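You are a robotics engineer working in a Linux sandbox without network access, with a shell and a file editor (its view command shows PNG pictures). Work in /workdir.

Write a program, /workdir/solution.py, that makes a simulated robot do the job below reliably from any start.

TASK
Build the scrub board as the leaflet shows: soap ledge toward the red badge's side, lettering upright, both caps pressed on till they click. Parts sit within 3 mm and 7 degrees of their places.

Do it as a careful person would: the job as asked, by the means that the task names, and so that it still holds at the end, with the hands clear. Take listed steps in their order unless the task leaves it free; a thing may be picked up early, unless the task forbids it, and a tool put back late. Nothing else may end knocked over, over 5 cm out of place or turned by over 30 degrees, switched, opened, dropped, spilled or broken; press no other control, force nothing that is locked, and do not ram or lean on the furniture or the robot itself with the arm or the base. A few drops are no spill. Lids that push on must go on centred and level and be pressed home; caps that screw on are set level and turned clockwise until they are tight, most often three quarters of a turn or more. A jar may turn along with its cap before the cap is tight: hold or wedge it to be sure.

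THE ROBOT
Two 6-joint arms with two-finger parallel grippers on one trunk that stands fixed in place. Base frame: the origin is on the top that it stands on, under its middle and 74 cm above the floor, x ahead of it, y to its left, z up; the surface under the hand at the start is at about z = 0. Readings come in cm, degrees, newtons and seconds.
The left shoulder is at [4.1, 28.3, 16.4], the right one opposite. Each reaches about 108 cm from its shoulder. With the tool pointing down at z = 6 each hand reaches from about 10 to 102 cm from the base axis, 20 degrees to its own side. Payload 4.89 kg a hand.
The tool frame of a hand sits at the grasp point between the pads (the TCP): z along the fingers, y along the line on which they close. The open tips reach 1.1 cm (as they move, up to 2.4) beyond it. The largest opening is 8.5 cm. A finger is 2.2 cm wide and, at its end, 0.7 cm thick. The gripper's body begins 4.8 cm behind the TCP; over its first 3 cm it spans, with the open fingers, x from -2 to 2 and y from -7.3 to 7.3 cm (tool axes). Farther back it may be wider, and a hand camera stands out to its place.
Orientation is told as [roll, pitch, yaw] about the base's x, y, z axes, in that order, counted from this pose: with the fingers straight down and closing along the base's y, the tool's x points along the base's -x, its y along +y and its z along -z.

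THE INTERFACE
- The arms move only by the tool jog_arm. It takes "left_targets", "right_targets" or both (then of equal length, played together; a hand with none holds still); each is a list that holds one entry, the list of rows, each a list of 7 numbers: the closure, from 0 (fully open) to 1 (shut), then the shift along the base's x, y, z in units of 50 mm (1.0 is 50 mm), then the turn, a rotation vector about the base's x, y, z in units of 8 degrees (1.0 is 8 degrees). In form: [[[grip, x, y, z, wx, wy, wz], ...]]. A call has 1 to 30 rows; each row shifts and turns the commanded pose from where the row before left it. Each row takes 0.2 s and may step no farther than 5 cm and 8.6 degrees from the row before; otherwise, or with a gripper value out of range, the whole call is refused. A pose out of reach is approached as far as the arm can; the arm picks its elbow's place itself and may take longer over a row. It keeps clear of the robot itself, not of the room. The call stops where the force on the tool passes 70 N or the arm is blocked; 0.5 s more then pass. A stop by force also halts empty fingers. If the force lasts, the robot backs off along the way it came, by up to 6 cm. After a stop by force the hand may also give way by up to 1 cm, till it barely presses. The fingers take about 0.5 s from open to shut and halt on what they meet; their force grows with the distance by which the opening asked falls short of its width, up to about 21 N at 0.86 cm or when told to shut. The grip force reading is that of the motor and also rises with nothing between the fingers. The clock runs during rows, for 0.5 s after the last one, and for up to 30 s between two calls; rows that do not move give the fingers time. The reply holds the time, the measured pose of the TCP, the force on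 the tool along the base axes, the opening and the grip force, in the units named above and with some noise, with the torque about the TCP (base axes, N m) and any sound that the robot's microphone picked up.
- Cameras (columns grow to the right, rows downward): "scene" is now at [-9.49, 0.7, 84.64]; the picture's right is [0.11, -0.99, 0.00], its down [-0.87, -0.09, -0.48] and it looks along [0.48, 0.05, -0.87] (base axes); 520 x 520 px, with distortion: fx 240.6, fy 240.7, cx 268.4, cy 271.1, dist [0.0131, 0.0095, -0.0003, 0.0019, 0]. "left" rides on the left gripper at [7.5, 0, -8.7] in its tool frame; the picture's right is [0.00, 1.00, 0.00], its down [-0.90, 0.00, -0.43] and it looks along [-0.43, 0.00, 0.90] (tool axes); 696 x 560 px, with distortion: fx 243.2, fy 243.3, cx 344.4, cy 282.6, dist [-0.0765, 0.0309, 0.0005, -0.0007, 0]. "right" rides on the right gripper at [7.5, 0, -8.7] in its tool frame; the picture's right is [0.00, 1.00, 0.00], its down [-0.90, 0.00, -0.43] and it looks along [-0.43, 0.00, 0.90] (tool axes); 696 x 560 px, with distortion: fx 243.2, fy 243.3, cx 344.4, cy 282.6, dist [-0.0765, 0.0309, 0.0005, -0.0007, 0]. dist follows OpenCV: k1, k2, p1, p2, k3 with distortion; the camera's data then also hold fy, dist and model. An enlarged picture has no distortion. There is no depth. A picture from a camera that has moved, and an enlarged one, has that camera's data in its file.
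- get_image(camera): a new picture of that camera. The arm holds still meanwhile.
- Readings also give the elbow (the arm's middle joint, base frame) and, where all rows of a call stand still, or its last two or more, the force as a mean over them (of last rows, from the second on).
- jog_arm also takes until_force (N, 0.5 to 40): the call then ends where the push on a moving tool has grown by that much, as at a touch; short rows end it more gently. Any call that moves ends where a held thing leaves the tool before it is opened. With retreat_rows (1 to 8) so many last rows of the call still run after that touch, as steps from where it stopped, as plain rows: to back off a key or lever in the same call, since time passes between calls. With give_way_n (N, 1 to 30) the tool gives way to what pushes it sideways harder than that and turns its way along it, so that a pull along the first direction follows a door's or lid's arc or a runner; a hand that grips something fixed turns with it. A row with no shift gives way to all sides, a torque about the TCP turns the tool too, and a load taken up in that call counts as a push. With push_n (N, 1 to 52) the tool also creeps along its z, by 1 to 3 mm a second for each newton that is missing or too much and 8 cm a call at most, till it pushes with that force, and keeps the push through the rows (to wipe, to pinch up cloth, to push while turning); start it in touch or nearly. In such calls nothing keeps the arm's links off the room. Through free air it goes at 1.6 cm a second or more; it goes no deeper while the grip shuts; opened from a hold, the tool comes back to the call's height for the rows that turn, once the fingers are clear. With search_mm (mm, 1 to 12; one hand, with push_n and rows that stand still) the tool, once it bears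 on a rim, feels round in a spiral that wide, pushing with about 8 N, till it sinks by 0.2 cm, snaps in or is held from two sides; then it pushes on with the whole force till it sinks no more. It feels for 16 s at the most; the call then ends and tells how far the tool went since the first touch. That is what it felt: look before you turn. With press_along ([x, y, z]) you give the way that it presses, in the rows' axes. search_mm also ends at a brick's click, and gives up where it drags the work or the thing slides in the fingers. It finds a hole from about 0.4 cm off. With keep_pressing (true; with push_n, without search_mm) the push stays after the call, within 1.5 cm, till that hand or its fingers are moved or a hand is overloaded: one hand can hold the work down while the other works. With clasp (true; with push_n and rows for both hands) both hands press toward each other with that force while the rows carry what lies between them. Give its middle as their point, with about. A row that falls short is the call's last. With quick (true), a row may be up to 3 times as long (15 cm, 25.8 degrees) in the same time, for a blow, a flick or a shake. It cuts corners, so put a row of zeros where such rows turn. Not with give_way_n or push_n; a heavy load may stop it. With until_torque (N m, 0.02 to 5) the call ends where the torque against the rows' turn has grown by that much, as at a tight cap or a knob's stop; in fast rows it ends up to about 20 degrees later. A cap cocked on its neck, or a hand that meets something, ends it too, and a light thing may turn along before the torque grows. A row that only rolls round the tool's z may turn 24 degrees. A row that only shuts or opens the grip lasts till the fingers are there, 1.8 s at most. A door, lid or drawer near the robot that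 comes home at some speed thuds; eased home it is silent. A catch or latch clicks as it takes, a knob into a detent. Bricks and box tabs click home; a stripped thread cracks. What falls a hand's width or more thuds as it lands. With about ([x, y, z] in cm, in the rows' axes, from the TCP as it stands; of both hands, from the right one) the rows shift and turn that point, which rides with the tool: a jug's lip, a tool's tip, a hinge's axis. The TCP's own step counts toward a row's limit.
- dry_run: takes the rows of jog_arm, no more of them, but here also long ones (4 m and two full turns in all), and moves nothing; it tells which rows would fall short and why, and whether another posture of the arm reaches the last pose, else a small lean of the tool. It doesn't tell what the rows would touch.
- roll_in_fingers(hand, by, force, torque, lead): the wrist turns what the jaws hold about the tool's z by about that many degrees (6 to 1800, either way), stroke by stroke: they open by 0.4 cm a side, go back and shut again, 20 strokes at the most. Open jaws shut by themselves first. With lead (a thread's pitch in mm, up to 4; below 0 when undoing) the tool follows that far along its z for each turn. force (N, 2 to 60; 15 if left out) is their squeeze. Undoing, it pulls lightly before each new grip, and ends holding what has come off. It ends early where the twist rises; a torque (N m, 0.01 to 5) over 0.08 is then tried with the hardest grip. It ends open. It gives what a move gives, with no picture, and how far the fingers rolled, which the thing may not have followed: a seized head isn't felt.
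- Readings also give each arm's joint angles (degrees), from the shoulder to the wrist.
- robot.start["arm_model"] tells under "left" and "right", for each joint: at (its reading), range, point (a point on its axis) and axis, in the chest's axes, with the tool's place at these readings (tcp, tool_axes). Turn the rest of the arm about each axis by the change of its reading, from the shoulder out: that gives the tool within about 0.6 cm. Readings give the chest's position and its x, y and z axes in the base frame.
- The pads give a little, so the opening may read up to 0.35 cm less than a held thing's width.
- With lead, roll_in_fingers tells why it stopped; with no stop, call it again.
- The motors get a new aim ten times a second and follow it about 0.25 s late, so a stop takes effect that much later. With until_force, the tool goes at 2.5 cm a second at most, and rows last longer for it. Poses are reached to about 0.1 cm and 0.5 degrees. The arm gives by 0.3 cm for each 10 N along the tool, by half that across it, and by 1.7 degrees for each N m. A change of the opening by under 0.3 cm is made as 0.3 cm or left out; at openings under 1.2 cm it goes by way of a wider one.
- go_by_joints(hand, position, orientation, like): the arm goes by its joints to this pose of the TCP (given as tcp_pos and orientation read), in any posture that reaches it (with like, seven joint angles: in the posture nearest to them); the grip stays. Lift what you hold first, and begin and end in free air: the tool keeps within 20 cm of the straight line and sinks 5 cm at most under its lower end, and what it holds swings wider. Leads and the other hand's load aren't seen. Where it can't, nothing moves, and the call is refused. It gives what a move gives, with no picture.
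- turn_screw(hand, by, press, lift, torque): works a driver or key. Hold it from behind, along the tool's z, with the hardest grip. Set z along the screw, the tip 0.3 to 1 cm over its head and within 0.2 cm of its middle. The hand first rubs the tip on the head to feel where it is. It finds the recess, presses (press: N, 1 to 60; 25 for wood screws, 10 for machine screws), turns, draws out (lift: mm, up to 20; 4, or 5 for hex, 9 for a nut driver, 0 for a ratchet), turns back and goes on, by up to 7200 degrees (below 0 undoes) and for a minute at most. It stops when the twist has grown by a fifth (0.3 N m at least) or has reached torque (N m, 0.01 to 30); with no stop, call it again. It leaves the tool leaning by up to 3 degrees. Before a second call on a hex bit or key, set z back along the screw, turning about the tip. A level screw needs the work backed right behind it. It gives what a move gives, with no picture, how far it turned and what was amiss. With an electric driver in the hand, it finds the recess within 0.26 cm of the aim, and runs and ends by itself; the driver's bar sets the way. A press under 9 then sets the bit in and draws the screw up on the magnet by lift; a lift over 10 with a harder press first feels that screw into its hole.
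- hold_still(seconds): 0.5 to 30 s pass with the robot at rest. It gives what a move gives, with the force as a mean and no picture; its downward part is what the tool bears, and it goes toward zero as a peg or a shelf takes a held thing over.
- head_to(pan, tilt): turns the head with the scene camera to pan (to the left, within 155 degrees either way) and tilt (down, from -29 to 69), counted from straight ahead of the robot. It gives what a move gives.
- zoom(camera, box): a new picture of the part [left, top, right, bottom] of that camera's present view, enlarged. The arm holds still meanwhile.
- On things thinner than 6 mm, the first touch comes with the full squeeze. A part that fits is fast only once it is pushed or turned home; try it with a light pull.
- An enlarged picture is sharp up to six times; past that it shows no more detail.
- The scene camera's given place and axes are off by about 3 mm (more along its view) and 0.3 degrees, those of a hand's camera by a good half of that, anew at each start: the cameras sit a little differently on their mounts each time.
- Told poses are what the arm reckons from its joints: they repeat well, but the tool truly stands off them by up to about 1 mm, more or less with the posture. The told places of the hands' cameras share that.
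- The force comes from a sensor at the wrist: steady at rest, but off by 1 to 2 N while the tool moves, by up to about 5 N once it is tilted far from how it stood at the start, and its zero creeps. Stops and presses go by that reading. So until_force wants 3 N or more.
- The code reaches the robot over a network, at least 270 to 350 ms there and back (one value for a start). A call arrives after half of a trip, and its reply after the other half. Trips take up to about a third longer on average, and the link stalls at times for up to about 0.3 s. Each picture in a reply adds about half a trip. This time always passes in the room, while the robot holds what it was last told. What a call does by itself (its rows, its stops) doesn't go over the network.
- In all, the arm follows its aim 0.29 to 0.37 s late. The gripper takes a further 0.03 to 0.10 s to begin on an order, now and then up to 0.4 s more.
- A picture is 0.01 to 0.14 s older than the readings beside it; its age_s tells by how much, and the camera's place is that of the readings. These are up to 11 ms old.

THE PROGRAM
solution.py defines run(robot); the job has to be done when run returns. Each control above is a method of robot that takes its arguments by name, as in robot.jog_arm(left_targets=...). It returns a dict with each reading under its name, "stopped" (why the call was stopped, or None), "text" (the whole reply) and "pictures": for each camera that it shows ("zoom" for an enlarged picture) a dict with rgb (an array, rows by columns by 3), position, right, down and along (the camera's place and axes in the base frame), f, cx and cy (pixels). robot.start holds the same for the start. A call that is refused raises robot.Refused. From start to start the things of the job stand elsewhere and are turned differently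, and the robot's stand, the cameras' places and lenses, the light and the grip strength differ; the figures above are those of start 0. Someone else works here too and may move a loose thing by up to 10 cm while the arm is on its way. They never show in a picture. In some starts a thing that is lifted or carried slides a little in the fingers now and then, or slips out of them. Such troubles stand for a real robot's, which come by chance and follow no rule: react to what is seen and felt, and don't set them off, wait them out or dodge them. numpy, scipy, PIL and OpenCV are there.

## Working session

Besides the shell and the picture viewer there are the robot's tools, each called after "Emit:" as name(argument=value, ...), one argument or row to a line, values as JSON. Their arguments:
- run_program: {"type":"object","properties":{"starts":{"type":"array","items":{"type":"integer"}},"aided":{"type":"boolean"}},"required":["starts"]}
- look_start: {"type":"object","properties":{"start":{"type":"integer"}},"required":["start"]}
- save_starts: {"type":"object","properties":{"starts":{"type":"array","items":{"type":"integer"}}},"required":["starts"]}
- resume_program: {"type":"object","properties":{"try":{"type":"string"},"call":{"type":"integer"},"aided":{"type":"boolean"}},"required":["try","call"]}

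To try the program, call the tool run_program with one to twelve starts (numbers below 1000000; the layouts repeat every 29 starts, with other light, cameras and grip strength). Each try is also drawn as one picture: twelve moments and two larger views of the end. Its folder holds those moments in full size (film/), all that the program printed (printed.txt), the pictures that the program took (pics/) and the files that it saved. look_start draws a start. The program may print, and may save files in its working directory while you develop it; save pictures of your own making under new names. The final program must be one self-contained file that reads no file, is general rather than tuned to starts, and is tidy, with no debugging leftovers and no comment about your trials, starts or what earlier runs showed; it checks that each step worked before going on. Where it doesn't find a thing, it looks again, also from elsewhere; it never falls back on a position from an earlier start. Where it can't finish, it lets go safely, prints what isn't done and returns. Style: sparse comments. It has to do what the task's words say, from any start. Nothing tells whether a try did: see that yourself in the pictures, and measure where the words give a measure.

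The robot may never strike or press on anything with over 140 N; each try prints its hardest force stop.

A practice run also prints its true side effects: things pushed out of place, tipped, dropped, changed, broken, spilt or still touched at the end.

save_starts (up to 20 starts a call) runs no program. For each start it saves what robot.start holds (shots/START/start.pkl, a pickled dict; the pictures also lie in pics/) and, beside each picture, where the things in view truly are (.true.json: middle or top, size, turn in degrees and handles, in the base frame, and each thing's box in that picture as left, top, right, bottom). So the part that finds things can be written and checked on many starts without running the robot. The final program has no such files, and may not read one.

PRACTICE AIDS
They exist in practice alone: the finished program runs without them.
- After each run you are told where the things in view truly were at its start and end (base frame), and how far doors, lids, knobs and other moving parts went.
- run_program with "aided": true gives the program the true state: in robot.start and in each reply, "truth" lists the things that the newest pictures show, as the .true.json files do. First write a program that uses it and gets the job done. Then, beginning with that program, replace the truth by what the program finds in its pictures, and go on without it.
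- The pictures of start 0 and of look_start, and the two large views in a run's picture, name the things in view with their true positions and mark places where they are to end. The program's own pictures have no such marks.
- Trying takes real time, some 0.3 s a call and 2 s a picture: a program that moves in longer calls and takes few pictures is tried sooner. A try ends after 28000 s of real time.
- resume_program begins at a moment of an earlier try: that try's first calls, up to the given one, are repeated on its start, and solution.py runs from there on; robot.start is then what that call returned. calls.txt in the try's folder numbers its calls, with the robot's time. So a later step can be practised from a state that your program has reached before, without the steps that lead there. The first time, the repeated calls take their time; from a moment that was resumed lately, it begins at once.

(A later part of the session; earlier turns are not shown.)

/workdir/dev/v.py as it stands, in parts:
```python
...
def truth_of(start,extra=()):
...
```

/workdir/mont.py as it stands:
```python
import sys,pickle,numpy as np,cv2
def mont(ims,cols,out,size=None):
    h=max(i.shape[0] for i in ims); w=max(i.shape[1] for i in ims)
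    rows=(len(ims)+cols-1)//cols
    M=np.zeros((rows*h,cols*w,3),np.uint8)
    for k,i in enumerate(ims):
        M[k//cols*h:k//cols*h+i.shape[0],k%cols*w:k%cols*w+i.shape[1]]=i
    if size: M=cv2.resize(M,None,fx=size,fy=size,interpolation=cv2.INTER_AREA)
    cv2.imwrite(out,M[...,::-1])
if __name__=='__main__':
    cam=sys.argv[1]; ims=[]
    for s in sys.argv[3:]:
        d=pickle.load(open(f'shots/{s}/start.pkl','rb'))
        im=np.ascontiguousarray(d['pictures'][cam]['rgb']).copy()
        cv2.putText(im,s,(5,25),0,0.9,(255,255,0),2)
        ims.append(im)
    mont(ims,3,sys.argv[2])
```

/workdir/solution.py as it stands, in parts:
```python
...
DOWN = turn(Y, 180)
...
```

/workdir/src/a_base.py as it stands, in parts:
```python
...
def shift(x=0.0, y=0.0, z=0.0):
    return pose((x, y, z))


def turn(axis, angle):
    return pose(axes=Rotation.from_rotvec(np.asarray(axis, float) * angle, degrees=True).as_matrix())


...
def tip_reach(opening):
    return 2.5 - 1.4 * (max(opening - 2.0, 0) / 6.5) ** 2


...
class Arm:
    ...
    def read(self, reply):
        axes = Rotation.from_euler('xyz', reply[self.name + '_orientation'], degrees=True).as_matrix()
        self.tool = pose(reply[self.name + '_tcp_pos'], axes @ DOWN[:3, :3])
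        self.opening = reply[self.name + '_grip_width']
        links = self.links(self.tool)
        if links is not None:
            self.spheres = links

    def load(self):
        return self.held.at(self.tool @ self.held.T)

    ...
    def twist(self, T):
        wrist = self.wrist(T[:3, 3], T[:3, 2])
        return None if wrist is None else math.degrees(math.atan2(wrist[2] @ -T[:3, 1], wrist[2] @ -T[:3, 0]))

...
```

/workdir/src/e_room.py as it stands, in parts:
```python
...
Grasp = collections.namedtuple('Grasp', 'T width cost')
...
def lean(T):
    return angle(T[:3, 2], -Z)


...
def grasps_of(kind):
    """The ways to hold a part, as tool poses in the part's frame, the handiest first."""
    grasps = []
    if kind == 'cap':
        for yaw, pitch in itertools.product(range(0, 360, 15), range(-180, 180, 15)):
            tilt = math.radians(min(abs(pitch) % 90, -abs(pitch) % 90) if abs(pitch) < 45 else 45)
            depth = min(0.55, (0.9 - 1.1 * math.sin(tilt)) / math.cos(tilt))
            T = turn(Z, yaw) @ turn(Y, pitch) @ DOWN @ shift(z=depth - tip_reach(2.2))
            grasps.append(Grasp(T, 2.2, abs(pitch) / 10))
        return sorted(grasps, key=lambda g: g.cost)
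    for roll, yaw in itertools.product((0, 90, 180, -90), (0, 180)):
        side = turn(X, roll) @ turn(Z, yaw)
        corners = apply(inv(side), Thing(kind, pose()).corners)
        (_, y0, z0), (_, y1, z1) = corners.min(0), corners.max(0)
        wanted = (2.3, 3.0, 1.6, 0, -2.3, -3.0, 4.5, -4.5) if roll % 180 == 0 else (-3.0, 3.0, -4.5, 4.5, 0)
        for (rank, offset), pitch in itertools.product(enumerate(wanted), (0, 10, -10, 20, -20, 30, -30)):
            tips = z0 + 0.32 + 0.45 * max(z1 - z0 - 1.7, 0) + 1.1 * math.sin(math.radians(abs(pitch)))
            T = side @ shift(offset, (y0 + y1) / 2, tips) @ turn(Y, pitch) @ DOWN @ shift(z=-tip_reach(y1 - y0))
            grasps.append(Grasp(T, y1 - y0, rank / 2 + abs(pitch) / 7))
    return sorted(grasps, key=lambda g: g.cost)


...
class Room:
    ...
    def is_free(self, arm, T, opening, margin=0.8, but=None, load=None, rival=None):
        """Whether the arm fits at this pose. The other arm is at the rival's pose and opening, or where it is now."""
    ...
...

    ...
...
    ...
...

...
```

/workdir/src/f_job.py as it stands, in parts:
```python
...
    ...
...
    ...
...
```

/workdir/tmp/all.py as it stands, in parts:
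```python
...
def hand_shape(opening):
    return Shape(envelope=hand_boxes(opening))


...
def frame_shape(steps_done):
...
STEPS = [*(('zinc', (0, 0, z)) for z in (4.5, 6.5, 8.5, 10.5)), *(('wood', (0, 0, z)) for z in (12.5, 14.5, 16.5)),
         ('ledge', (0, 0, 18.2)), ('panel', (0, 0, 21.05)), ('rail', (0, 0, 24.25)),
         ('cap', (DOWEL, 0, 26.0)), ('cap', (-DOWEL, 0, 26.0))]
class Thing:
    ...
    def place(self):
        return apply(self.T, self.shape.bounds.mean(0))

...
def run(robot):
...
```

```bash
        points, centres, radii = apply(T, hand_shape(round(opening, 1)).skin), links[8:, :3], links[8:, 3]
        floors = [t for t in (TABLE, self.board) if t]
        if not all(t.is_clear_of(points, 0.08) and t.is_clear_of(centres, radii + 1) for t in floors):
            return False
        things = [*self.things(but), FIXTURES, self.hand(*(rival or (other.tool, other.opening)))]
        if not all(t.is_clear_of(points, margin) and t.is_clear_of(centres, radii + margin + 0.5) for t in things):
            return False
        spheres = np.vstack([rival_links, links[:24]])
        if not self.hand(T, opening).is_clear_of(spheres[:, :3], spheres[:, 3] + 1):
            return False
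        if (np.linalg.norm(centres[:, None] - rival_links[:, :3], axis=2) < radii[:, None] + rival_links[:, 3] + 2).any():
            return False
        return load is None or all(t.is_clear_of(apply(T @ load.T, load.shape.skin), -0.2) for t in things)

    def climb(self, arm, T, opening, **checks):
        """A free straight way from this pose to the height of travel."""
        for direction in (Z, -T[:3, 2], *(Z + 0.4 * d for d in (X, Y, -Y, -X))):
            top = shift(*direction * (TRAVEL_Z - T[2, 3]) / max(direction[2], 0.3)) @ T
            path = straight(T, top, 2.5)
            if all(self.is_free(arm, P, opening, **checks) for P in path):
                return path
        return None

    def way(self, arm, goal, opening, but=None):
        """A free way for the arm and its load to the goal: straight if it is near, else over the things."""
        start, checks = arm.aim, dict(margin=0.25, but=but, load=arm.held)
        path = straight(start, goal, 2.5)
        if len(path) < 7 and all(self.is_free(arm, P, opening, **checks) for P in path):
            return path
        up = self.climb(arm, start, opening, **checks) or straight(start, at_height(start, TRAVEL_Z), 2.5)
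        down = self.climb(arm, goal, opening, **checks)
        if down is None:
            return None
        levels = [upright_tool(*T[:3, 3], heading(T @ DOWN)) for T in (up[-1], down[-1])]
        for stops in ([], levels, [arm.home], [upright_tool(45, 15 * arm.side, TRAVEL_Z)]):
            stops = [up[-1], *stops, down[-1]]
            legs = [arm.route(A, B) for A, B in zip(stops, stops[1:])]
            if None not in legs and all(self.is_free(arm, P, opening, **checks) for leg in legs for P in leg):
                return (up if distance(start, up[-1]) > 0.3 else []) + sum(legs, []) + down[-2::-1] + [goal]
        return None

    def parked(self, arm):
        return self.other(arm).home, FULL_OPENING

    def viewpoint(self, arms, points, eye, but=None, yaw=None):
        """The arm and tool pose with the best sight of the points from about this eye."""
        options = []
        for arm, a, step in itertools.product(arms, range(0, 360, 45), grid([-6, 0, 6], [-6, 0, 6], [0])):
            T = upright_tool(0, 0, TRAVEL_Z, a + (yaw or 0))
            T[:2, 3] += (eye + step - (T @ arm.mount)[:3, 3])[:2]
            if arm.links(T) is not None:
                turning = abs(arm.twist(T) - (arm.twist(arm.aim) or 0)) if yaw is None else 8 * min(a, 360 - a)
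                options.append((0.012 * np.linalg.norm(step) + turning / 1200 + 0.15 * (arm is not arms[0]), arm, T))
        best = (-9, None, None)
        for cost, arm, T in sorted(options, key=lambda o: o[0]):
            if 1 - cost > best[0] and self.is_free(arm, T, FULL_OPENING, rival=self.parked(arm)):
                view = self.view(arm, T)
                view.spheres = view.spheres[:len(arm.spheres) - 15]
                del view.blockers[1]
                best = max(best, (view.sees(points, self.things(but)).mean() - cost, arm, T), key=lambda o: o[0])
        return best[1:]

    def seating(self, arm, kind, grip, width, seat):
        """The part's pose in the frame when seated with this grip, and how far above it the hand has to let go."""
        options = []
        for look in same_looks(kind):
            T = self.frame.T @ shift(*seat) @ look @ grip
            if lean(T) < 36 and arm.links(T) is not None:
                options.append((abs(arm.twist(T)), shift(*seat) @ look, T))
        for _, seated, T in sorted(options, key=lambda o: o[0]):
            lowest = None
            for height in np.linspace(1, 0, 48) * (entry_height(kind, seat) + 1):
                P = shift(*self.frame.T[:3, 2] * height) @ T
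                if not self.is_free(arm, P, width + 1.6, 0.25, rival=self.parked(arm)):
                    break
                lowest = height
            if lowest is not None and lowest <= (LONGEST_SLIDE if kind in ('zinc', 'wood') else 0):
                return seated, lowest
        return None

    def can_take(self, arm, part, grasp, opening, margin):
        T, checks = part.T @ grasp.T, dict(margin=margin, but=part, rival=self.parked(arm))
        return (all(self.is_free(arm, P, opening, **checks) for P in (T, *straight(T, T @ BACK_OFF, 2)))
                and self.climb(arm, T @ BACK_OFF, opening, **checks) is not None
                and self.climb(arm, T, grasp.width, load=part.at(inv(grasp.T)), **dict(checks, margin=0.1)) is not None)

    def plan_pick(self, part, seat=None):
        """The arm, grasp and opening for a part: if there is one, a grasp with which it can go straight to its seat."""
        options = []
        for arm, grasp in itertools.product(self.arms, grasps_of(part.kind)):
            T = part.T @ grasp.T
            if lean(T) < 49 and abs(T[2, 1]) < (0.15 if part.kind == 'cap' else 0.6) and arm.wrist(T[:3, 3], T[:3, 2]):
                cost = grasp.cost + abs(arm.twist(T)) / 200 + (0.6 if arm.side * part.place[1] < 0 else 0)
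                options.append((cost, arm, grasp))
        options.sort(key=lambda o: o[0])
        for direct, (margin, play) in itertools.product((True, False) if seat else (False,), ((0.7, 2.0), (0.25, 1.3))):
            for _, arm, grasp in options:
                if (self.can_take(arm, part, grasp, grasp.width + play, margin)
                        and (not direct or self.seating(arm, part.kind, grasp.T, grasp.width, seat))):
                    return arm, grasp, grasp.width + play
        return None

    def plan_handover(self, giver, seat):
        """Where the giver holds out its part, and the grasp with which the other hand takes it at right angles."""
        taker, held = self.other(giver), giver.held
        grip = inv(held.T)
        grasps = [g for g in grasps_of(held.kind) if abs(g.T[0, 2]) < 0.01 and abs(angle(g.T[:3, 2], grip[:3, 2]) - 90) < 25
                  and 5 < abs(g.T[0, 3] - grip[0, 3]) < 8]
        direct = [g for g in grasps if self.seating(taker, held.kind, g.T, g.width, seat)]
        places = sorted(grid(range(22, 50, 5), range(-24, 25, 6), (14, 22, 30, 36)), key=lambda p: p[2] + abs(p[1]) / 4)
        for grasp, place, yaw in itertools.product((direct or grasps)[:4], places, (0, 25, -25)):
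            both = pose(axes=axes_from(grip[:3, 2] + grasp.T[:3, 2], grip[:3, 2] - grasp.T[:3, 2]))
            P = flat(*place, yaw - 90 * giver.side) @ turn(X, 180) @ inv(both)
            given, taken, opening = P @ grip, P @ grasp.T, grasp.width + 2
            if (all(self.is_free(giver, T, giver.opening + 1.6, 0.5, rival=(taken, grasp.width)) for T in (given, given @ BACK_OFF))
                    and all(self.is_free(taker, T, opening, 0.5, rival=(given, giver.opening)) for T in (taken, taken @ BACK_OFF))
                    and self.is_free(giver, given, giver.opening, 2, load=held, rival=self.parked(giver))
                    and self.climb(giver, given @ BACK_OFF, giver.opening + 1.6, rival=(taken, grasp.width), margin=0.3)
                    and self.climb(taker, taken @ BACK_OFF, opening, rival=(given, giver.opening), margin=0.3)
                    and self.way(giver, given, giver.opening)):
                return given, grasp
        return None

    def plan_set_down(self, arm):
        """The tool pose that sets the held part on a free spot of the board, a cap more upright than it was."""
        held, grip = arm.held, inv(arm.held.T)
        if held.kind == 'cap':
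            pitch = angle(grip[:3, 2], -Z)
            tilt = max(pitch - 45, 0) if pitch < 68 else min(max(pitch - 45, 90), 180) if pitch < 155 else 180
            rest = turn(grip[:3, 1] * np.sign(np.cross(grip[:3, 2], -Z) @ grip[:3, 1] + 1e-9), tilt)
        else:
            rest = min((turn(X, roll) for roll in (0, 90, 180, -90)), key=lambda R: lean(R @ grip))
        low = apply(rest, held.shape.edges[:, :3])[:, 2].min()
        spots = apply(self.board.T, grid(range(-28, 29, 4), range(-10, 11, 4), [BOARD_TOP - low]))
        nearness = np.linalg.norm(spots - arm.tool[:3, 3], axis=1) + 2 * np.maximum(-arm.side * spots[:, 1], 0)
        for room, spot, yaw in itertools.product((9, 5, 2.5), spots[np.argsort(nearness)], range(0, 360, 90)):
            part = held.at(flat(*spot, heading(self.board.T) + yaw) @ rest)
            T, skin = part.T @ grip, apply(part.T, held.shape.skin)
            if (floor_height(self.board, part.corners).min() > 0 and self.board.is_clear_of(skin + Z * 0.6, 0.1)
                    and all(t.is_clear_of(skin, room) for t in (*self.things(), FIXTURES))
                    and self.is_free(arm, shift(z=0.3) @ T, arm.opening + 1.6) and self.way(arm, shift(z=1.5) @ T, arm.opening)):
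                return T
        return None
E
cat > src/f_job.py <<'E'


# ---------------------------------------------------------------- the robot

class Setback(Exception):
    """Something went other than planned; a new look round may put it right."""


class Worker(Room):
    """Moves the arms and takes the pictures."""

    def __init__(self, robot):
        super().__init__(robot.start)
        self.robot = robot

    def call(self, control, **arguments):
        try:
            reply = getattr(self.robot, control)(**arguments)
        except self.robot.Refused as refusal:
            for arm in self.arms:
                arm.aim = arm.tool
            raise Setback(f'the robot refused: {refusal}') from refusal
        for arm in self.arms:
            if arm.name + '_tcp_pos' in reply:
                arm.read(reply)
        return reply

    def follow(self, arm, path, **options):
        """Tells whether the hand got to the end of the path."""
        for first in range(0, len(path), 30):
            rows = []
            for T in path[first:first + 30]:
                rows.append([float(v) for v in (arm.closure, *(T - arm.aim)[:3, 3] / 5, *rotvec(arm.aim, T) / 8)])
                arm.aim = T
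            self.last = self.call('jog_arm', **{arm.name + '_targets': [rows]}, **options)
            if self.last['stopped'] or distance(arm.tool, arm.aim) > 1.5 or 'push_n' in options:
                arm.aim = arm.tool
                return False
        return True

    def settle(self, arm, goal):
        """Takes out what the measured pose is still off the goal."""
        for _ in range(3):
            off, twisted = (goal - arm.tool)[:3, 3], rotvec(arm.tool, goal)
            if np.linalg.norm(off[:2]) > 0.05 or abs(off[2]) > 0.1 or np.linalg.norm(twisted) > 0.4:
                self.follow(arm, straight(arm.aim, pose(arm.aim[:3, 3] + off, (turn(twisted, 1) @ arm.aim)[:3, :3]), 1.0, 4))

    def set_opening(self, arm, opening):
        arm.closure = float(np.clip(1 - opening / FULL_OPENING, 0, 1))
        self.follow(arm, [arm.aim] * 3)

    def go(self, arm, goal, opening=None, but=None):
        """Moves by a free way, with the other arm out of it. An empty hand takes the opening at the top."""
        path = self.way(arm, goal, max(opening or 0, arm.opening), but)
        if path is None and opening and opening < arm.opening - 0.3:
            self.set_opening(arm, opening)
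            path = self.way(arm, goal, opening, but)
        if path is None:
            raise Setback(f'no free way for the {arm.name} arm')
        if opening:
            arm.closure = 1 - opening / FULL_OPENING
        if not self.follow(arm, path):
            raise Setback(f'the {arm.name} arm was stopped: {self.last["stopped"]}')

    def rise(self, arm, but=None):
        path = self.climb(arm, arm.aim, arm.opening, margin=0.1, but=but, load=arm.held)
        self.follow(arm, path or straight(arm.aim, at_height(arm.aim, TRAVEL_Z), 2.5))

    def park(self, arm):
        if distance(arm.aim, arm.home) > 2:
            self.go(arm, arm.home)

    def look(self, arm, points=None):
        """A new view of the hand's camera, enlarged round the points if there are any."""
        if points is not None:
            wide = self.view(arm, arm.tool)
            size, pixels = np.array(wide.rgb.shape[1::-1]), wide.project(points)
            pixels = np.clip(pixels, 0, size)
            half = size * np.clip((np.ptp(pixels, axis=0) / size).max() * 0.55 + 0.02, 1 / 12, 0.5)
            middle = np.clip((pixels.min(0) + pixels.max(0)) / 2, half, size - half)
            if half[0] < 0.4 * size[0]:
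                reply = self.call('zoom', camera=arm.name, box=[int(v) for v in (*middle - half, *middle + half)])
                return self.view(arm, arm.tool, reply['pictures']['zoom'])
        picture = self.call('get_image', camera=arm.name)['pictures'][arm.name]
        return self.view(arm, arm.tool, picture)

    def look_from(self, eye, thing, points, arms=None, yaw=None):
        arms = arms or sorted(self.arms, key=lambda arm: -arm.side * thing.place[1])
        arm, T = self.viewpoint(arms, points, eye, thing, yaw)
        if arm is None:
            raise Setback(f'no place from which to see the {thing.kind}')
        self.park(self.other(arm))
        self.go(arm, T)
        return self.look(arm, np.vstack([points + step for step in grid([-1, 1], [-1, 1], [0])]))


# ---------------------------------------------------------------- the job

# Where the hands look round from: x, y toward the arm's own side, yaw.
SURVEYS = [[(47, 30, 0), (47, 8, 0), (24, 8, 0), (28, 26, 0)],
           [(30, 34, 70), (52, 22, -90), (38, 0, 90), (20, 14, -60)],
           [(56, 14, 0), (36, 16, 45), (18, 18, 0), (36, 40, -45)]]


class Builder(Worker):
    def __init__(self, robot):
        super().__init__(robot)
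        self.done = self.surveys = 0
        self.doubted = []

    def survey(self):
        """Looks round with both hands, each time from other places, and finds all that is not yet built in."""
        views = []
        for arm in self.arms:
            self.park(self.other(arm))
            for x, y, yaw in SURVEYS[0] + (SURVEYS[1 + self.surveys % 2] if self.surveys else []):
                T = upright_tool(x, y * arm.side, TRAVEL_Z, yaw * arm.side)
                if self.way(arm, T, FULL_OPENING):
                    self.go(arm, T, FULL_OPENING)
                    views.append(self.look(arm))
            if arm.grey is None:
                arm.grey = table_colour([v for v in views if v.arm is arm])
        self.surveys += 1
        self.locate_fixed_things(views)
        self.locate_parts(views)

    def locate_fixed_things(self, views):
        board = self.board or find_board(views)
        if board is None or board.score < 0.4:
            raise Setback('the parts board is not in sight')
        self.board = board
        frame = self.frame and fit(self.frame, (0.3, 0.3, 0.05, 0.3, 0.3, 1.5), views)
        if frame and frame.score > SURE:
            self.frame = frame
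        else:
            self.frame = None
            self.study_frame(find_frame(frame_shape(self.done), views, board), views)
        leaflet = find_leaflet(views, board)
        if leaflet and leaflet.score > 0.5:
            self.leaflet = leaflet

    def study_frame(self, frame, views):
        """Looks at the frame from both sides, which tells the badge's side and trues up the cameras."""
        if frame is None or frame.score < 0.4:
            raise Setback('the frame is not in sight')
        close = [self.look_from(frame.place + 13 * side * frame.T[:3, 1], frame, frame.corners, [arm], heading(frame.T) + yaw)
                 for arm in self.arms[::-1] for side, yaw in ((1, 0), (-1, 180))]
        adjust([frame, self.board], [(0.2, 0.2, 0.1, 0.5, 0.5, 0.5), (0.2, 0.2, 0.01, 0.01, 0.01, 0.5)],
               views + close, arms=self.arms)
        side = badge_side(frame, close)
        if abs(side) < 0.2 or frame.score < 0.5:
            raise Setback('the badge is not in sight')
        self.frame = frame if side > 0 else frame.at(frame.T @ turn(Z, 180))

    def locate_parts(self, views):
        self.loose, self.doubted = [], []
        fixed = self.things()
        charts = functools.cache(lambda height: Chart(views, floor_height(self.board, MAP) + height, fixed))
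        for kind in ('cap', 'ledge', 'wood', 'rail', 'panel', 'zinc'):
            count = sum(k == kind for k, _ in STEPS[self.done:])
            if count:
                found = (find_caps(views, fixed, charts) if kind == 'cap'
                         else find_bars(kind, count, views, self.board, self.things(), charts))
                self.loose += found[:count]
                self.doubted += found[count:]

    def inspect(self, part):
        """Looks closely at a part from two sides. Gives its new fit, or None if it is not there, and the views."""
        others, across = self.things(part), unit(np.cross(Z, part.T[:3, 0])) if part.kind != 'cap' else Y
        views = [self.look_from(part.place + 13 * side * across, part, part.corners) for side in (1, -1)]
        if part.kind == 'cap':
            seen = fit_cap(part.place, views, self.board, others)
        else:
            rolls = [roll for *_, some in LIES[part.kind] for roll in some]
            seen = fit_bar(part.kind, *part.place[:2], heading(part.T), rolls, views, self.board, others)
        self.loose = [t for t in self.loose if t is not part]
        if seen.score < 0.4:
            return None, views
        if part.kind == 'panel':
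            up = lettering_up(seen, views, others)
            if abs(up) < 0.1:
                return None, views
            seen.T = seen.T if up > 0 else seen.T @ turn(Y, 180)
        self.loose.append(seen)
        return seen, views

    def take(self, arm, part, grasp, opening, views=()):
        """Closes the hand on a part, after a last look from close by."""
        self.go(arm, part.T @ grasp.T @ BACK_OFF, opening, part)
        view, others = self.look(arm), self.things(part)
        if fit(part, (0.2, 0.2, 0.2, 2, 2, 2), [view], others).score < 0.3:
            raise Setback(f'the {part.kind} is no longer where it was')
        goal = fit(part, (0.15, 0.15, 0.1, 2, 1, 1), [*views, view], others).T @ grasp.T
        self.follow(arm, straight(arm.aim, goal @ shift(z=-3.5), 1.5))
        self.settle(arm, goal @ shift(z=-3.5))
        if not self.follow(arm, straight(arm.aim, arm.aim @ shift(z=3.5), 0.4), until_force=5):
            self.follow(arm, [arm.aim @ shift(z=-0.25)])
        if distance(arm.tool, goal) < 0.7:
            self.set_opening(arm, 0)
        if distance(arm.tool, goal) > 0.7 or not -0.5 < arm.opening - grasp.width < 0.3:
            self.set_opening(arm, opening)
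            self.follow(arm, straight(arm.aim, arm.aim @ BACK_OFF, 1.5))
            raise Setback(f'the grip on the {part.kind} failed')
        arm.held, arm.width = part.at(inv(grasp.T)), grasp.width
        self.loose = [t for t in self.loose if t is not part]

    def check_hold(self, arm, view=None):
        """Makes sure that the part is still in the hand and, given a view, measures how it sits there."""
        kind = arm.held.kind
        if arm.opening < arm.width - 0.6:
            arm.held = None
            raise Setback(f'the {kind} slipped out')
        if view is None:
            return
        load = arm.load()
        closing = np.abs(arm.held.T[1, :3])
        if kind == 'cap':
            load.T = pose(load.place, axes_from(load.T[:3, 2], np.cross(arm.tool[:3, 1], load.T[:3, 2])))
            closing = Y
        doubt = np.hstack([0.03 + 0.3 * (1 - closing), 0.4 + 3 * closing])
        seen = fit(load, doubt, [view])
        if seen.score < 0.5:
            seen = best_of([seen, *(fit(load.at(arm.tool @ turn(Y, a) @ inv(arm.tool) @ load.T), doubt * (1 + (doubt > 0.1)), [view])
                                    for a in (0, -8, 8, -16, 16, -24, 24))])
        if seen.score < 0.3:
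            raise Setback(f'the {kind} is not seen in the hand')
        arm.held = seen.at(inv(arm.tool) @ seen.T)
        view.blockers.append(seen)

    def release(self, arm):
        self.set_opening(arm, arm.width + 1.6)
        part, arm.held = arm.load(), None
        return part

    def set_down(self, arm):
        self.park(self.other(arm))
        goal = self.plan_set_down(arm)
        if goal is None:
            raise Setback(f'no free spot for the {arm.held.kind}')
        self.go(arm, shift(z=2) @ goal)
        self.check_hold(arm)
        self.follow(arm, straight(arm.aim, shift(z=-0.1) @ goal, 0.25), until_force=3)
        part = self.release(arm)
        self.loose.append(part)
        self.follow(arm, straight(arm.aim, arm.aim @ shift(z=-4), 1.0))
        self.rise(arm, part)
        return part

    def hand_over(self, giver, seat):
        taker = self.other(giver)
        self.park(taker)
        plan = self.plan_handover(giver, seat)
        if plan is None:
            raise Setback(f'no room to turn the {giver.held.kind}')
        self.go(giver, plan[0])
        self.check_hold(giver, self.look(giver))
        self.take(taker, giver.load(), plan[1], plan[1].width + 2)
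        self.release(giver)
        self.follow(giver, straight(giver.aim, giver.aim @ BACK_OFF, 1.0))
        self.park(giver)
        return taker

    def pick(self, part, seat=None):
        """Picks the part up and gives the arm that holds it, or None if it is not there or out of reach."""
        part, views = self.inspect(part)
        plan = part and self.plan_pick(part, seat)
        if not plan:
            return None
        arm = plan[0]
        self.park(self.other(arm))
        self.take(arm, part, *plan[1:], views)
        self.rise(arm)
        self.check_hold(arm)
        return arm

    def fetch(self, kind, seat):
        """Gets a part of this kind into a hand in such a way that it can be seated."""
        parts = sorted((t for t in self.loose if t.kind == kind), key=lambda t: -t.score)
        arm = next(filter(None, (self.pick(t, seat) for t in parts + [t for t in self.doubted if t.kind == kind])), None)
        for _ in range(5):
            if arm is None:
                raise Setback(f'no {kind} can be picked up')
            grip = inv(arm.held.T)
            if self.seating(arm, kind, grip, arm.width, seat):
                return arm
            if kind == 'cap' or any(lean(look @ grip) < 50 for look in same_looks(kind)):
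                arm = self.pick(self.set_down(arm), seat)
            else:
                arm = self.hand_over(arm, seat)
        raise Setback(f'the {kind} cannot be turned upright')

    def track_frame(self, views):
        frame = fit(self.frame, (0.25, 0.25, 0.04, 0.3, 0.1, 1.0), views)
        if frame.score < 0.35:
            raise Setback('the frame is no longer where it was')
        self.frame = frame

    def over_seat(self, arm, seated, height, aside=0.0):
        return self.frame.T @ shift(0, aside, height) @ seated @ inv(arm.held.T)

    def insert(self, arm, kind, seat):
        """Lines the held part up with the frame, lowers it as far as the hand can go, and lets it go."""
        for _ in range(3):
            plan = self.seating(arm, kind, inv(arm.held.T), arm.width, seat)
            if plan is None:
                raise Setback(f'the {kind} has turned in the hand')
            seated, entry = plan[0], entry_height(kind, seat)
            self.go(arm, at_height(self.over_seat(arm, seated, entry, 5.0), TRAVEL_Z))
            first = self.look(arm)
            self.check_hold(arm, first)
            self.track_frame([first])
            self.go(arm, self.over_seat(arm, seated, entry))
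            second = self.look(arm)
            self.check_hold(arm, second)
            self.track_frame([first, second])
            plan = self.seating(arm, kind, inv(arm.held.T), arm.width, seat)
            if plan and self.lower(arm, *plan, entry):
                self.release(arm)
                self.follow(arm, straight(arm.aim, shift(*self.frame.T[:3, 2] * (entry - plan[1] + 2)) @ arm.aim, 2))
                return
            self.follow(arm, straight(arm.aim, self.over_seat(arm, seated, entry + 1), 1.5))
        raise Setback(f'the {kind} does not go in')

    def lower(self, arm, seated, lowest, entry):
        """Tells whether the part went in. It is checked once its ends should be in the frame."""
        up, grip = self.frame.T[:3, 2], arm.held.T
        self.settle(arm, self.over_seat(arm, seated, entry))
        start = arm.aim

        def descend(height, step):
            self.follow(arm, straight(arm.aim, shift(*up * (height - entry)) @ start, step), until_force=4)
            self.check_hold(arm)
            return (arm.tool - self.over_seat(arm, seated, 0))[:3, 3] @ up

        if arm.held.kind == 'cap':
            return descend(0, 0.2) < entry - 0.9
        inside = max(entry - 2.0, lowest + 0.3)
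        if descend(inside, 0.25) > inside + 0.4:
            return False
        self.check_hold(arm, self.look(arm))
        if angle(grip[:3, 0], arm.held.T[:3, 0]) > 3:
            return False
        return descend(lowest or -0.1, 0.5) < lowest + 0.5

    def press_cap(self, arm, seat):
        """Presses the cap with the shut fingertips; tells whether it clicked."""
        top = self.frame.T @ shift(*seat) @ shift(z=1.05 + tip_reach(0))
        T = pose(top[:3, 3], axes_from(-top[:3, 2], arm.aim[:3, 0]))
        self.follow(arm, straight(arm.aim, T @ shift(z=-4), 2))
        self.set_opening(arm, 0)
        self.settle(arm, T @ shift(z=-4))
        self.follow(arm, straight(arm.aim, arm.aim @ shift(z=4), 0.3), until_force=4)
        clicked = 'click' in self.last['text']
        for force in (15, 25, 40):
            if not clicked:
                self.follow(arm, [arm.aim] * 8, push_n=force)
                clicked = 'click' in self.last['text']
        self.follow(arm, straight(arm.aim, arm.aim @ shift(z=-3), 1))
        return clicked

    def is_seated(self, step, arms=None):
        """Looks from the side whether the part of this step is in its seat."""
        kind, seat = STEPS[step]
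        part = Thing(kind, self.frame.T @ shift(*seat))
        points = np.vstack([part.corners, part.place + 3 * self.frame.T[:3, :3].T, part.place - 3 * self.frame.T[:3, :3].T])
        toward = -1 if kind == 'ledge' else np.sign(-self.frame.T[0, 1])
        view = self.look_from(part.place + 14 * toward * self.frame.T[:3, 1], self.frame, points, arms)
        seen = fit(part, (0.15, 0.1, 0.15, 3, 0.7, 0.5), [view], [self.frame])
        return seen.score > 0.4 and distance(seen.T, part.T) < 0.45

    def clear_the_way(self):
        """Moves aside those parts that the frame would shut in after the next step."""
        now, later = self.frame, Thing('frame', self.frame.T, frame_shape(self.done + 1))
        for part in [t for t in self.loose if now.gap(t.corners).min() < 8]:
            self.frame = later
            blocked = self.plan_pick(part) is None
            self.frame = now
            if blocked and self.plan_pick(part):
                arm = self.pick(part)
                if arm:
                    self.set_down(arm)

    def do_step(self):
        kind, seat = STEPS[self.done]
        self.clear_the_way()
        arm = self.fetch(kind, seat)
        self.insert(arm, kind, seat)
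        if kind == 'cap' and not self.press_cap(arm, seat):
            raise Setback('the cap did not click')
        if not self.is_seated(self.done, [arm]):
            raise Setback(f'the {kind} is not in its seat')
        self.advance()

    def advance(self):
        self.done += 1
        self.frame = Thing('frame', self.frame.T, frame_shape(self.done))

    def let_go(self):
        for arm in self.arms:
            if arm.held:
                self.rise(arm)
                self.set_down(arm)

    def build(self):
        setbacks, lost = 0, True
        while self.done < len(STEPS) and setbacks < 8:
            try:
                if lost:
                    self.let_go()
                    self.survey()
                    lost = False
                self.do_step()
            except Setback as setback:
                print(f'Step {self.done + 1}: {setback}.')
                setbacks, lost = setbacks + 1, True

    def finish(self):
        self.let_go()
        for arm in self.arms:
            self.park(arm)


def run(robot):
    builder = Builder(robot)
    builder.build()
    try:
        builder.finish()
    except Setback as setback:
        print(f'At the end: {setback}.')
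    missing = [kind for kind, _ in STEPS[builder.done:]]
    print('Not done: ' + ', '.join(missing) if missing else 'The scrub board is built.')
E
sed -i 's/self.closure, self.held, self.spheres = 0.0, None, self.links(self.home)/self.closure, self.held, self.width, self.spheres = 0.0, None, 0.0, self.links(self.home)/' src/a_base.py
cat > dev/v.py <<'E'
import pickle,glob,time,sys,json,os
src=''.join(open(f).read() for f in sorted(glob.glob('/workdir/src/[a-x]_*.py')))
open('/workdir/tmp/all.py','w').write(src)
exec(compile(src,'/workdir/tmp/all.py','exec'))
np.set_printoptions(precision=2,suppress=True,linewidth=170)
from mont import mont
def overlay(v,things,scale=1,others=(),crop=None):
    im=cv2.resize(v.rgb,None,fx=scale,fy=scale,interpolation=cv2.INTER_CUBIC) if scale!=1 else v.rgb.copy()
    allp=[]
    for t in things:
        bl=v.blockers; v.blockers=[b for b in bl if b.kind!=t.kind]
        e=visible_edges(t,v,[o for o in (*others,*things) if o is not t]); v.blockers=bl
        if not len(e): continue
        P=(v.project(apply(t.T,e[:,:3]))+0.5)*scale-0.5; allp.append(P)
        for p in P: cv2.circle(im,tuple(np.round(p*16).astype(int)),int(16*1.0),(0,255,255) if v.rgb[int(p[1]/scale),int(p[0]/scale)].mean()<130 else (255,0,255),-1,cv2.LINE_AA,4)
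    if crop and allp:
        P=np.vstack(allp); a=np.maximum(P.min(0)-crop,0).astype(int); b=(P.max(0)+crop).astype(int); im=im[a[1]:b[1],a[0]:b[0]]
    return np.ascontiguousarray(im)
def show(T): return '(%.2f %.2f %.2f) ypr %s'%(*T[:3,3],Rotation.from_matrix(T[:3,:3]).as_euler('ZYX',degrees=True).round(1))
KIND={'scrub board frame':'frame','scrub board leaflet':'leaflet','scrubber parts board':'board','dowel cap':'cap','wooden slat':'wood','zinc slat':'zinc','soap ledge':'ledge','head panel':'panel','crown rail':'rail'}
def truth_of(start,extra=()):
    th={}
    for s in (start%29,start%29+29):
        for f in glob.glob(f'/workdir/shots/{s}/pics/000_*.true.json'):
            for t in json.load(open(f))['things']: th[(t['name'],tuple(t['centre']))]=t
    for t in extra:
        if not any(k[0]==t['name'] and np.linalg.norm(np.subtract(k[1],t['centre']))<0.5 for k in th): th[(t['name'],tuple(t['centre']))]=t
    out=[]
    for t in th.values():
        if t['name'] in KIND and not any(o['name']==t['name'] and np.linalg.norm(np.subtract(o['centre'],t['centre']))<0.5 for o in out): out.append(dict(t,kind=KIND[t['name']]))
    return out
def true_room(s):
    st=pickle.load(open(f'/workdir/shots/{s%29}/start.pkl','rb')); R=Room(st); tr=truth_of(s)
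    one=lambda k:next((t for t in tr if t['kind']==k),None)
    f=one('frame'); b=one('board') or f; l=one('leaflet')
    R.board=Thing('board',flat(*b['centre'][:2],0,b['yaw']))
    T=flat(*f['centre'][:2],0,f['yaw']); a,c=floor_height(R.board,apply(T,[[-8.8,0,0],[8.8,0,0]]))
    R.frame=Thing('frame',at_height(T,(a+c)/2)@turn(Y,math.degrees((a-c)/17.6)),frame_shape(0))
    lc=(*l['centre'][:2],l['yaw']) if l else (b['centre'][0]+25.5,b['centre'][1]-25.7,-90)
    R.leaflet=Thing('leaflet',flat(lc[0],lc[1],0.45,lc[2])@shift(0,-9.65,0)@turn(X,-30))
    for t in tr:
        if t['kind']=='cap': R.loose.append(Thing('cap',flat(*t['centre'],t['yaw'])@turn(X,t['tilt'])))
        elif t['kind'] in LIES: R.loose.append(resting(t['kind'],*t['centre'][:2],t['yaw'],90 if t['tilt']>60 else 0,R.board))
    for a in R.arms: a.tool=a.aim=a.home; a.spheres=a.links(a.home)
    return R
E
cat > tmp/p1.py <<'E'
exec(open('dev/v.py').read())
for s in map(int,sys.argv[1:]):
    R=true_room(s); out=[]; t0=time.time()
    for i,(kind,seat) in enumerate(STEPS):
        R.frame=Thing('frame',R.frame.T,frame_shape(i))
        parts=[t for t in R.loose if t.kind==kind]
        if not parts: out.append(kind+':none'); continue
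        for part in parts:
            p=R.plan_pick(part,seat)
            if p: break
        if not p: out.append('%s:FAIL(%.0f,%.0f)'%(kind,*part.place[:2])); R.loose.remove(part); continue
        arm,g,op=p; R.loose.remove(part); se=R.seating(arm,kind,g.T,g.width,seat)
        txt=arm.name[0]+('' if g.cost==0 else '%.1f'%g.cost)+('t' if op-g.width<1.5 else '')
        if not R.way(arm,part.T@g.T@BACK_OFF,op): txt+='NOWAY'
        arm.held=part.at(inv(g.T)); arm.opening=arm.width=g.width; arm.aim=arm.tool=R.climb(arm,part.T@g.T,g.width,margin=.1)[-1]
        if not se:
            if kind=='cap': txt+='[cap %s]'%(R.plan_set_down(arm) is not None)
            else:
                h=R.plan_handover(arm,seat); txt+='[%s ho %s]'%(kind,h and h[0][:3,3].round())
        else:
            if i==0: txt+='/%.1f'%se[1]
            if not R.way(arm,at_height(R.frame.T@shift(0,5,0)@se[0]@g.T,TRAVEL_Z),g.width): txt+='NOWAY2'
        arm.held=None; arm.tool=arm.aim=arm.home
        out.append(txt)
    print(s,' '.join(out),'%.0fs'%(time.time()-t0),flush=True)
E
timeout 500 python3 tmp/p1.py 0 1 2 3
```

```text
0 l/9.3 r l r l r lt r l r l1.5 l1.5 9s
1 l0.5/9.3 r l r l r l r l[panel ho [50.  0. 15.]] l l1.5 l1.5 23s
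2 l/9.3 r l r l r l r l l1.5 l1.5 l1.5 9s
3 l7.3[zinc ho [26.  3. 17.]] r l r l r wood:FAIL(43,25) r l r l13.5[cap True] l1.5 44s
```

```bash
cd /workdir; cat > tmp/p2.py <<'E'
exec(open('dev/v.py').read())
import cProfile,pstats
R=true_room(0); R.frame=Thing('frame',R.frame.T,frame_shape(10))
part=[t for t in R.loose if t.kind=='cap' and t.place[2]>1.9][0]
print(len(hand_shape(3.3).skin))
arm=R.arms[0]
for g in grasps_of('cap')[:24:3]:
    T=part.T@g.T
    print(g.cost,show(T),arm.twist(T),R.is_free(arm,T,4.2,0.7,part,rival=R.parked(arm)),R.can_take(arm,part,g,4.2,.7),R.seating(arm,'cap',g.T,g.width,STEPS[10][1]) is not None)
R=true_room(3); part=[t for t in R.loose if t.kind=='wood' and t.place[0]>42][0]
cProfile.run('R.plan_pick(part,STEPS[6][1])','tmp/prof'); pstats.Stats('tmp/prof').sort_stats('cumtime').print_stats(12)
E
python3 tmp/p2.py | cut -c1-160
```

```text
1507
0.0 (45.90 2.40 3.95) ypr [ 76.   0. 180.] -73.00109547635026 False False True
0.0 (45.90 2.40 3.95) ypr [121.   0. 180.] -28.001095476350255 False False True
0.0 (45.90 2.40 3.95) ypr [166.   0. 180.] 16.99890452364974 False False True
0.0 (45.90 2.40 3.95) ypr [-149.    0. -180.] 61.99890452364974 False False True
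0.0 (45.90 2.40 3.95) ypr [-104.    0. -180.] 106.99890452364974 False False True
0.0 (45.90 2.40 3.95) ypr [-59.   0. 180.] 151.99890452364977 False False True
0.0 (45.90 2.40 3.95) ypr [-14.   0. 180.] -163.00109547635026 False False True
0.0 (45.90 2.40 3.95) ypr [ 31.   0. 180.] -118.00109547635027 False False True
Sun Dec 27 19:25:46 2026    tmp/prof

         1881402 function calls (1879698 primitive calls) in 2.637 seconds

   Ordered by: cumulative time
   List reduced from 178 to 12 due to restriction <12>

   ncalls  tottime  percall  cumtime  percall filename:lineno(function)
        1    0.000    0.000    2.637    2.637 {built-in method builtins.exec}
        1    0.000    0.000    2.637    2.637 <string>:1(<module>)
        1    0.005    0.005    2.637    2.637 /workdir/tmp/all.py:987(plan_pick)
      896    0.008    0.000    2.576    0.003 /workdir/tmp/all.py:981(can_take)
     1792    0.006    0.000    2.374    0.001 /workdir/tmp/all.py:983(<genexpr>)
 2600/896    0.003    0.000    2.372    0.003 {built-in method builtins.all}
      896    0.012    0.000    2.368    0.003 /workdir/tmp/all.py:895(is_free)
    13000    0.053    0.000    1.526    0.000 /workdir/tmp/all.py:377(is_clear_of)
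    15069    0.310    0.000    1.197    0.000 /workdir/tmp/all.py:82(box_distance)
     5916    0.013    0.000    1.114    0.000 /workdir/tmp/all.py:906(<genexpr>)
     1792    0.086    0.000    0.775    0.000 /workdir/tmp/all.py:188(links)
    93140    0.741    0.000    0.741    0.000 {method 'reduce' of 'numpy.ufunc' objects}
```

```bash
cd /workdir; python3 - <<'E'
def sub(f,a,b,n=1):
    s=open(f).read(); assert s.count(a)>=1,(f,a); open(f,'w').write(s.replace(a,b,n))
E_='src/e_room.py'
sub(E_,"""        wanted = (2.3, 3.0, 1.6, 0, -2.3, -3.0, 4.5, -4.5) if roll % 180 == 0 else (-3.0, 3.0, -4.5, 4.5, 0)
        for (rank, offset), pitch in itertools.product(enumerate(wanted), (0, 10, -10, 20, -20, 30, -30)):
            tips = z0 + 0.32 + 0.45 * max(z1 - z0 - 1.7, 0) + 1.1 * math.sin(math.radians(abs(pitch)))
            T = side @ shift(offset, (y0 + y1) / 2, tips) @ turn(Y, pitch) @ DOWN @ shift(z=-tip_reach(y1 - y0))
            grasps.append(Grasp(T, y1 - y0, rank / 2 + abs(pitch) / 7))
""","""        offsets = (2.3, 3.0, 1.6, 0, -2.3, -3.0, 4.5, -4.5, 6, -6) if roll % 180 == 0 else (-3.0, 3.0, -4.5, 4.5, 0)
        heights = (z0 + 1.5, z0 + 2.6) if z1 - z0 > 3 else (z0 + (0.45 if z1 - z0 > 1.95 else 0.32),)
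        pitches = (0, 10, -10, 20, -20, 30, -30)
        for (rank, offset), (lift, height), pitch in itertools.product(enumerate(offsets), enumerate(heights), pitches):
            tips = shift(offset, (y0 + y1) / 2, height + 1.1 * math.sin(math.radians(abs(pitch))))
            T = side @ tips @ turn(Y, pitch) @ DOWN @ shift(z=-tip_reach(y1 - y0))
            grasps.append(Grasp(T, y1 - y0, rank / 2 + lift + abs(pitch) / 7))
""")
sub('tmp/p1.py',"""        for part in parts:
            p=R.plan_pick(part,seat)
            if p: break
""","""        ps=[(R.plan_pick(t,seat),t) for t in parts]
        p,part=min(ps,key=lambda o:o[0][1].cost+(0 if R.seating(o[0][0],kind,o[0][1].T,o[0][1].width,seat) else 20) if o[0] else 99)
""")
sub('tmp/p1.py',"if kind=='cap': txt","if kind=='cap' or lean(g.T)<50: txt")
sub('tmp/p1.py',"'[cap %s]'%(R","'[%s sd %s]'%(kind,R")
E
(timeout 570 python3 tmp/p1.py $(seq 3 15) > tmp/o1.txt &  timeout 570 python3 tmp/p1.py $(seq 16 28) > tmp/o2.txt; wait); cat tmp/o1.txt tmp/o2.txt
```

```text
3 r/9.3 l r l7.3[zinc sd True] l r wood:FAIL(43,25) r l r l1.5 l13.5[cap sd True] 88s
4 l/9.3 r l r l r l r r r l l1.5 16s
5 r/9.3 l r l1.4 l r l1.9 r l r3.4 l l 18s
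6 l/9.3 r l r l r wood:FAIL(47,28) r l r5.9 l l1.5 16s
7 r/9.3 l r l1.4 l r l r l r l1.5 r1.5 27s
8 r/9.3 l r l1.4 l r l r l l l1.5 r12.0[cap sd True] 73s
9 r/9.3 l r l1.4 l r lt r l l l1.5 cap:FAIL(52,-6) 18s
10 r/9.3 l r l1.4 l r lt r l l l1.5 l13.5[cap sd True] 85s
11 l/9.3 r l r l r l6.9 r l l l1.5 l1.5 16s
12 r/9.3 r l8.3[zinc sd True] zinc:FAIL(36,26) l r lt r l rail:FAIL(17,1) l1.5 r12.0t[cap sd True] 58s
13 l/9.3 r l r l r l r l0.5[panel ho [19.  1. 15.]] l l1.5 r9.0[cap sd True] 30s
14 r/9.3 r l0.5 l1.4 l r l3.4 r l l l l 19s
15 r/9.3 l r l1.4 l r lt r l r l r 23s
16 l/9.3 r l r l r l r l[panel ho [50.  1. 15.]] r r1.5 r1.5 34s
17 l/9.3 r l r l r lt r l l l1.5 l1.5 16s
18 l/9.3 r l r l r wood:FAIL(47,14) r l l l1.5 l1.5 16s
19 l/9.3 r r l5.4 l r l r l l r1.5 l1.5 17s
20 r/9.3 l r l1.4 l r l r l[panel ho [39.  1. 15.]] l3.4 l1.5 cap:FAIL(43,-15) 72s
21 l/9.3 r l r l r l r l[panel ho [40.  3. 15.]] rail:FAIL(12,1) l1.5 l1.5 47s
22 l/9.3 r l r l r l0.5t r l l r l1.5 18s
23 r/9.3 l r l1.4 l r l r l r1.4 l1.5 l6.0[cap sd True] 21s
24 r/9.3 l r l3.4 l r l r l r4.5 r l4.5[cap sd True] 31s
25 r/9.3 l r l1.4 l r l r panel:FAIL(54,23) r1.4 r l1.5 17s
26 l/9.3 r l r l r l r l1.0[panel ho [18.  1. 15.]] l l1.5 r1.5 26s
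27 r/9.3 l r l4.3 l r l r r r0.5 l1.5 l1.5 37s
28 l/9.3 r l r l r l8.3 r l r l l1.5 16s
```

```bash
cd /workdir; cat > tmp/p3.py <<'E'
exec(open('dev/v.py').read())
for s in range(29):
    ex=[]
    for f in glob.glob('runs/009_start*/survey.pkl'):
        if int(f.split('start')[1][:3])%29==s: ex=[t for r in pickle.load(open(f,'rb')) for t in r['truth']]
    tr=truth_of(s,ex)
    print(s,[(t['kind'],t['centre'],t['yaw'],t['tilt']) for t in tr if t['kind'] in('leaflet','board') or (t['kind']=='cap' and t['centre'][2]<1.5 )]) if s in (8,9,12,13,20,23,24,25,1,3,10) else 0
    if ex: json.dump(tr,open(f'tmp/truth{s}.json','w'))
E
python3 tmp/p3.py; python3 - <<'E'
import cv2,pickle,numpy as np,sys
sys.path.insert(0,'/workdir')
from mont import mont
ims=[]
for s,c in ((9,'right'),(20,'right'),(12,'right'),(21,'right')):
    d=pickle.load(open(f'/workdir/shots/{s}/start.pkl','rb')); ims.append(d['pictures'][c]['rgb'][:400])
mont(ims,2,'/workdir/tmp/a.png')
E
```

```text
1 [('leaflet', [62.5, -12.7, 13.3], -91.0, 0), ('board', [37.1, 13.0, 0.9], -90.0, 0)]
3 [('cap', [54.7, 8.6, 1.1], 73.0, 180), ('board', [37.4, 3.3, 0.9], -90.0, 0), ('leaflet', [64.0, -28.8, 13.3], -93.0, 0)]
8 [('cap', [52.4, -11.3, 1.1], 104.0, 88), ('leaflet', [64.3, -28.5, 13.3], -88.0, 0), ('board', [37.1, 3.0, 0.9], -90.0, 0)]
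9 [('cap', [51.7, -6.0, 1.1], 76.0, 88)]
10 [('cap', [49.2, 18.3, 1.1], -31.0, 180), ('leaflet', [58.7, -22.6, 13.3], -92.0, 0), ('board', [32.0, 7.3, 0.9], -89.0, 0)]
12 [('cap', [51.0, -15.8, 1.1], 97.0, 88)]
13 [('cap', [51.7, -5.6, 1.1], -85.0, 88), ('board', [37.1, 8.0, 0.9], -90.0, 0), ('leaflet', [63.6, -23.0, 13.3], -90.0, 0)]
20 [('cap', [42.6, -14.8, 1.2], -148.0, 141), ('leaflet', [53.8, -28.4, 13.3], -88.0, 0), ('board', [25.5, 2.3, 0.9], -88.0, 0)]
23 [('cap', [16.3, 10.2, 1.1], -105.0, 90), ('leaflet', [59.5, -25.1, 13.3], -91.0, 0), ('board', [32.1, 8.0, 0.9], -90.0, 0)]
24 [('cap', [17.1, 11.6, 1.1], -98.0, 88), ('leaflet', [59.3, -21.4, 13.3], -88.0, 0), ('board', [32.1, 8.0, 0.9], -90.0, 0)]
25 [('leaflet', [63.1, -33.5, 13.3], -90.0, 0), ('board', [37.1, 3.0, 0.9], -90.0, 0)]
```

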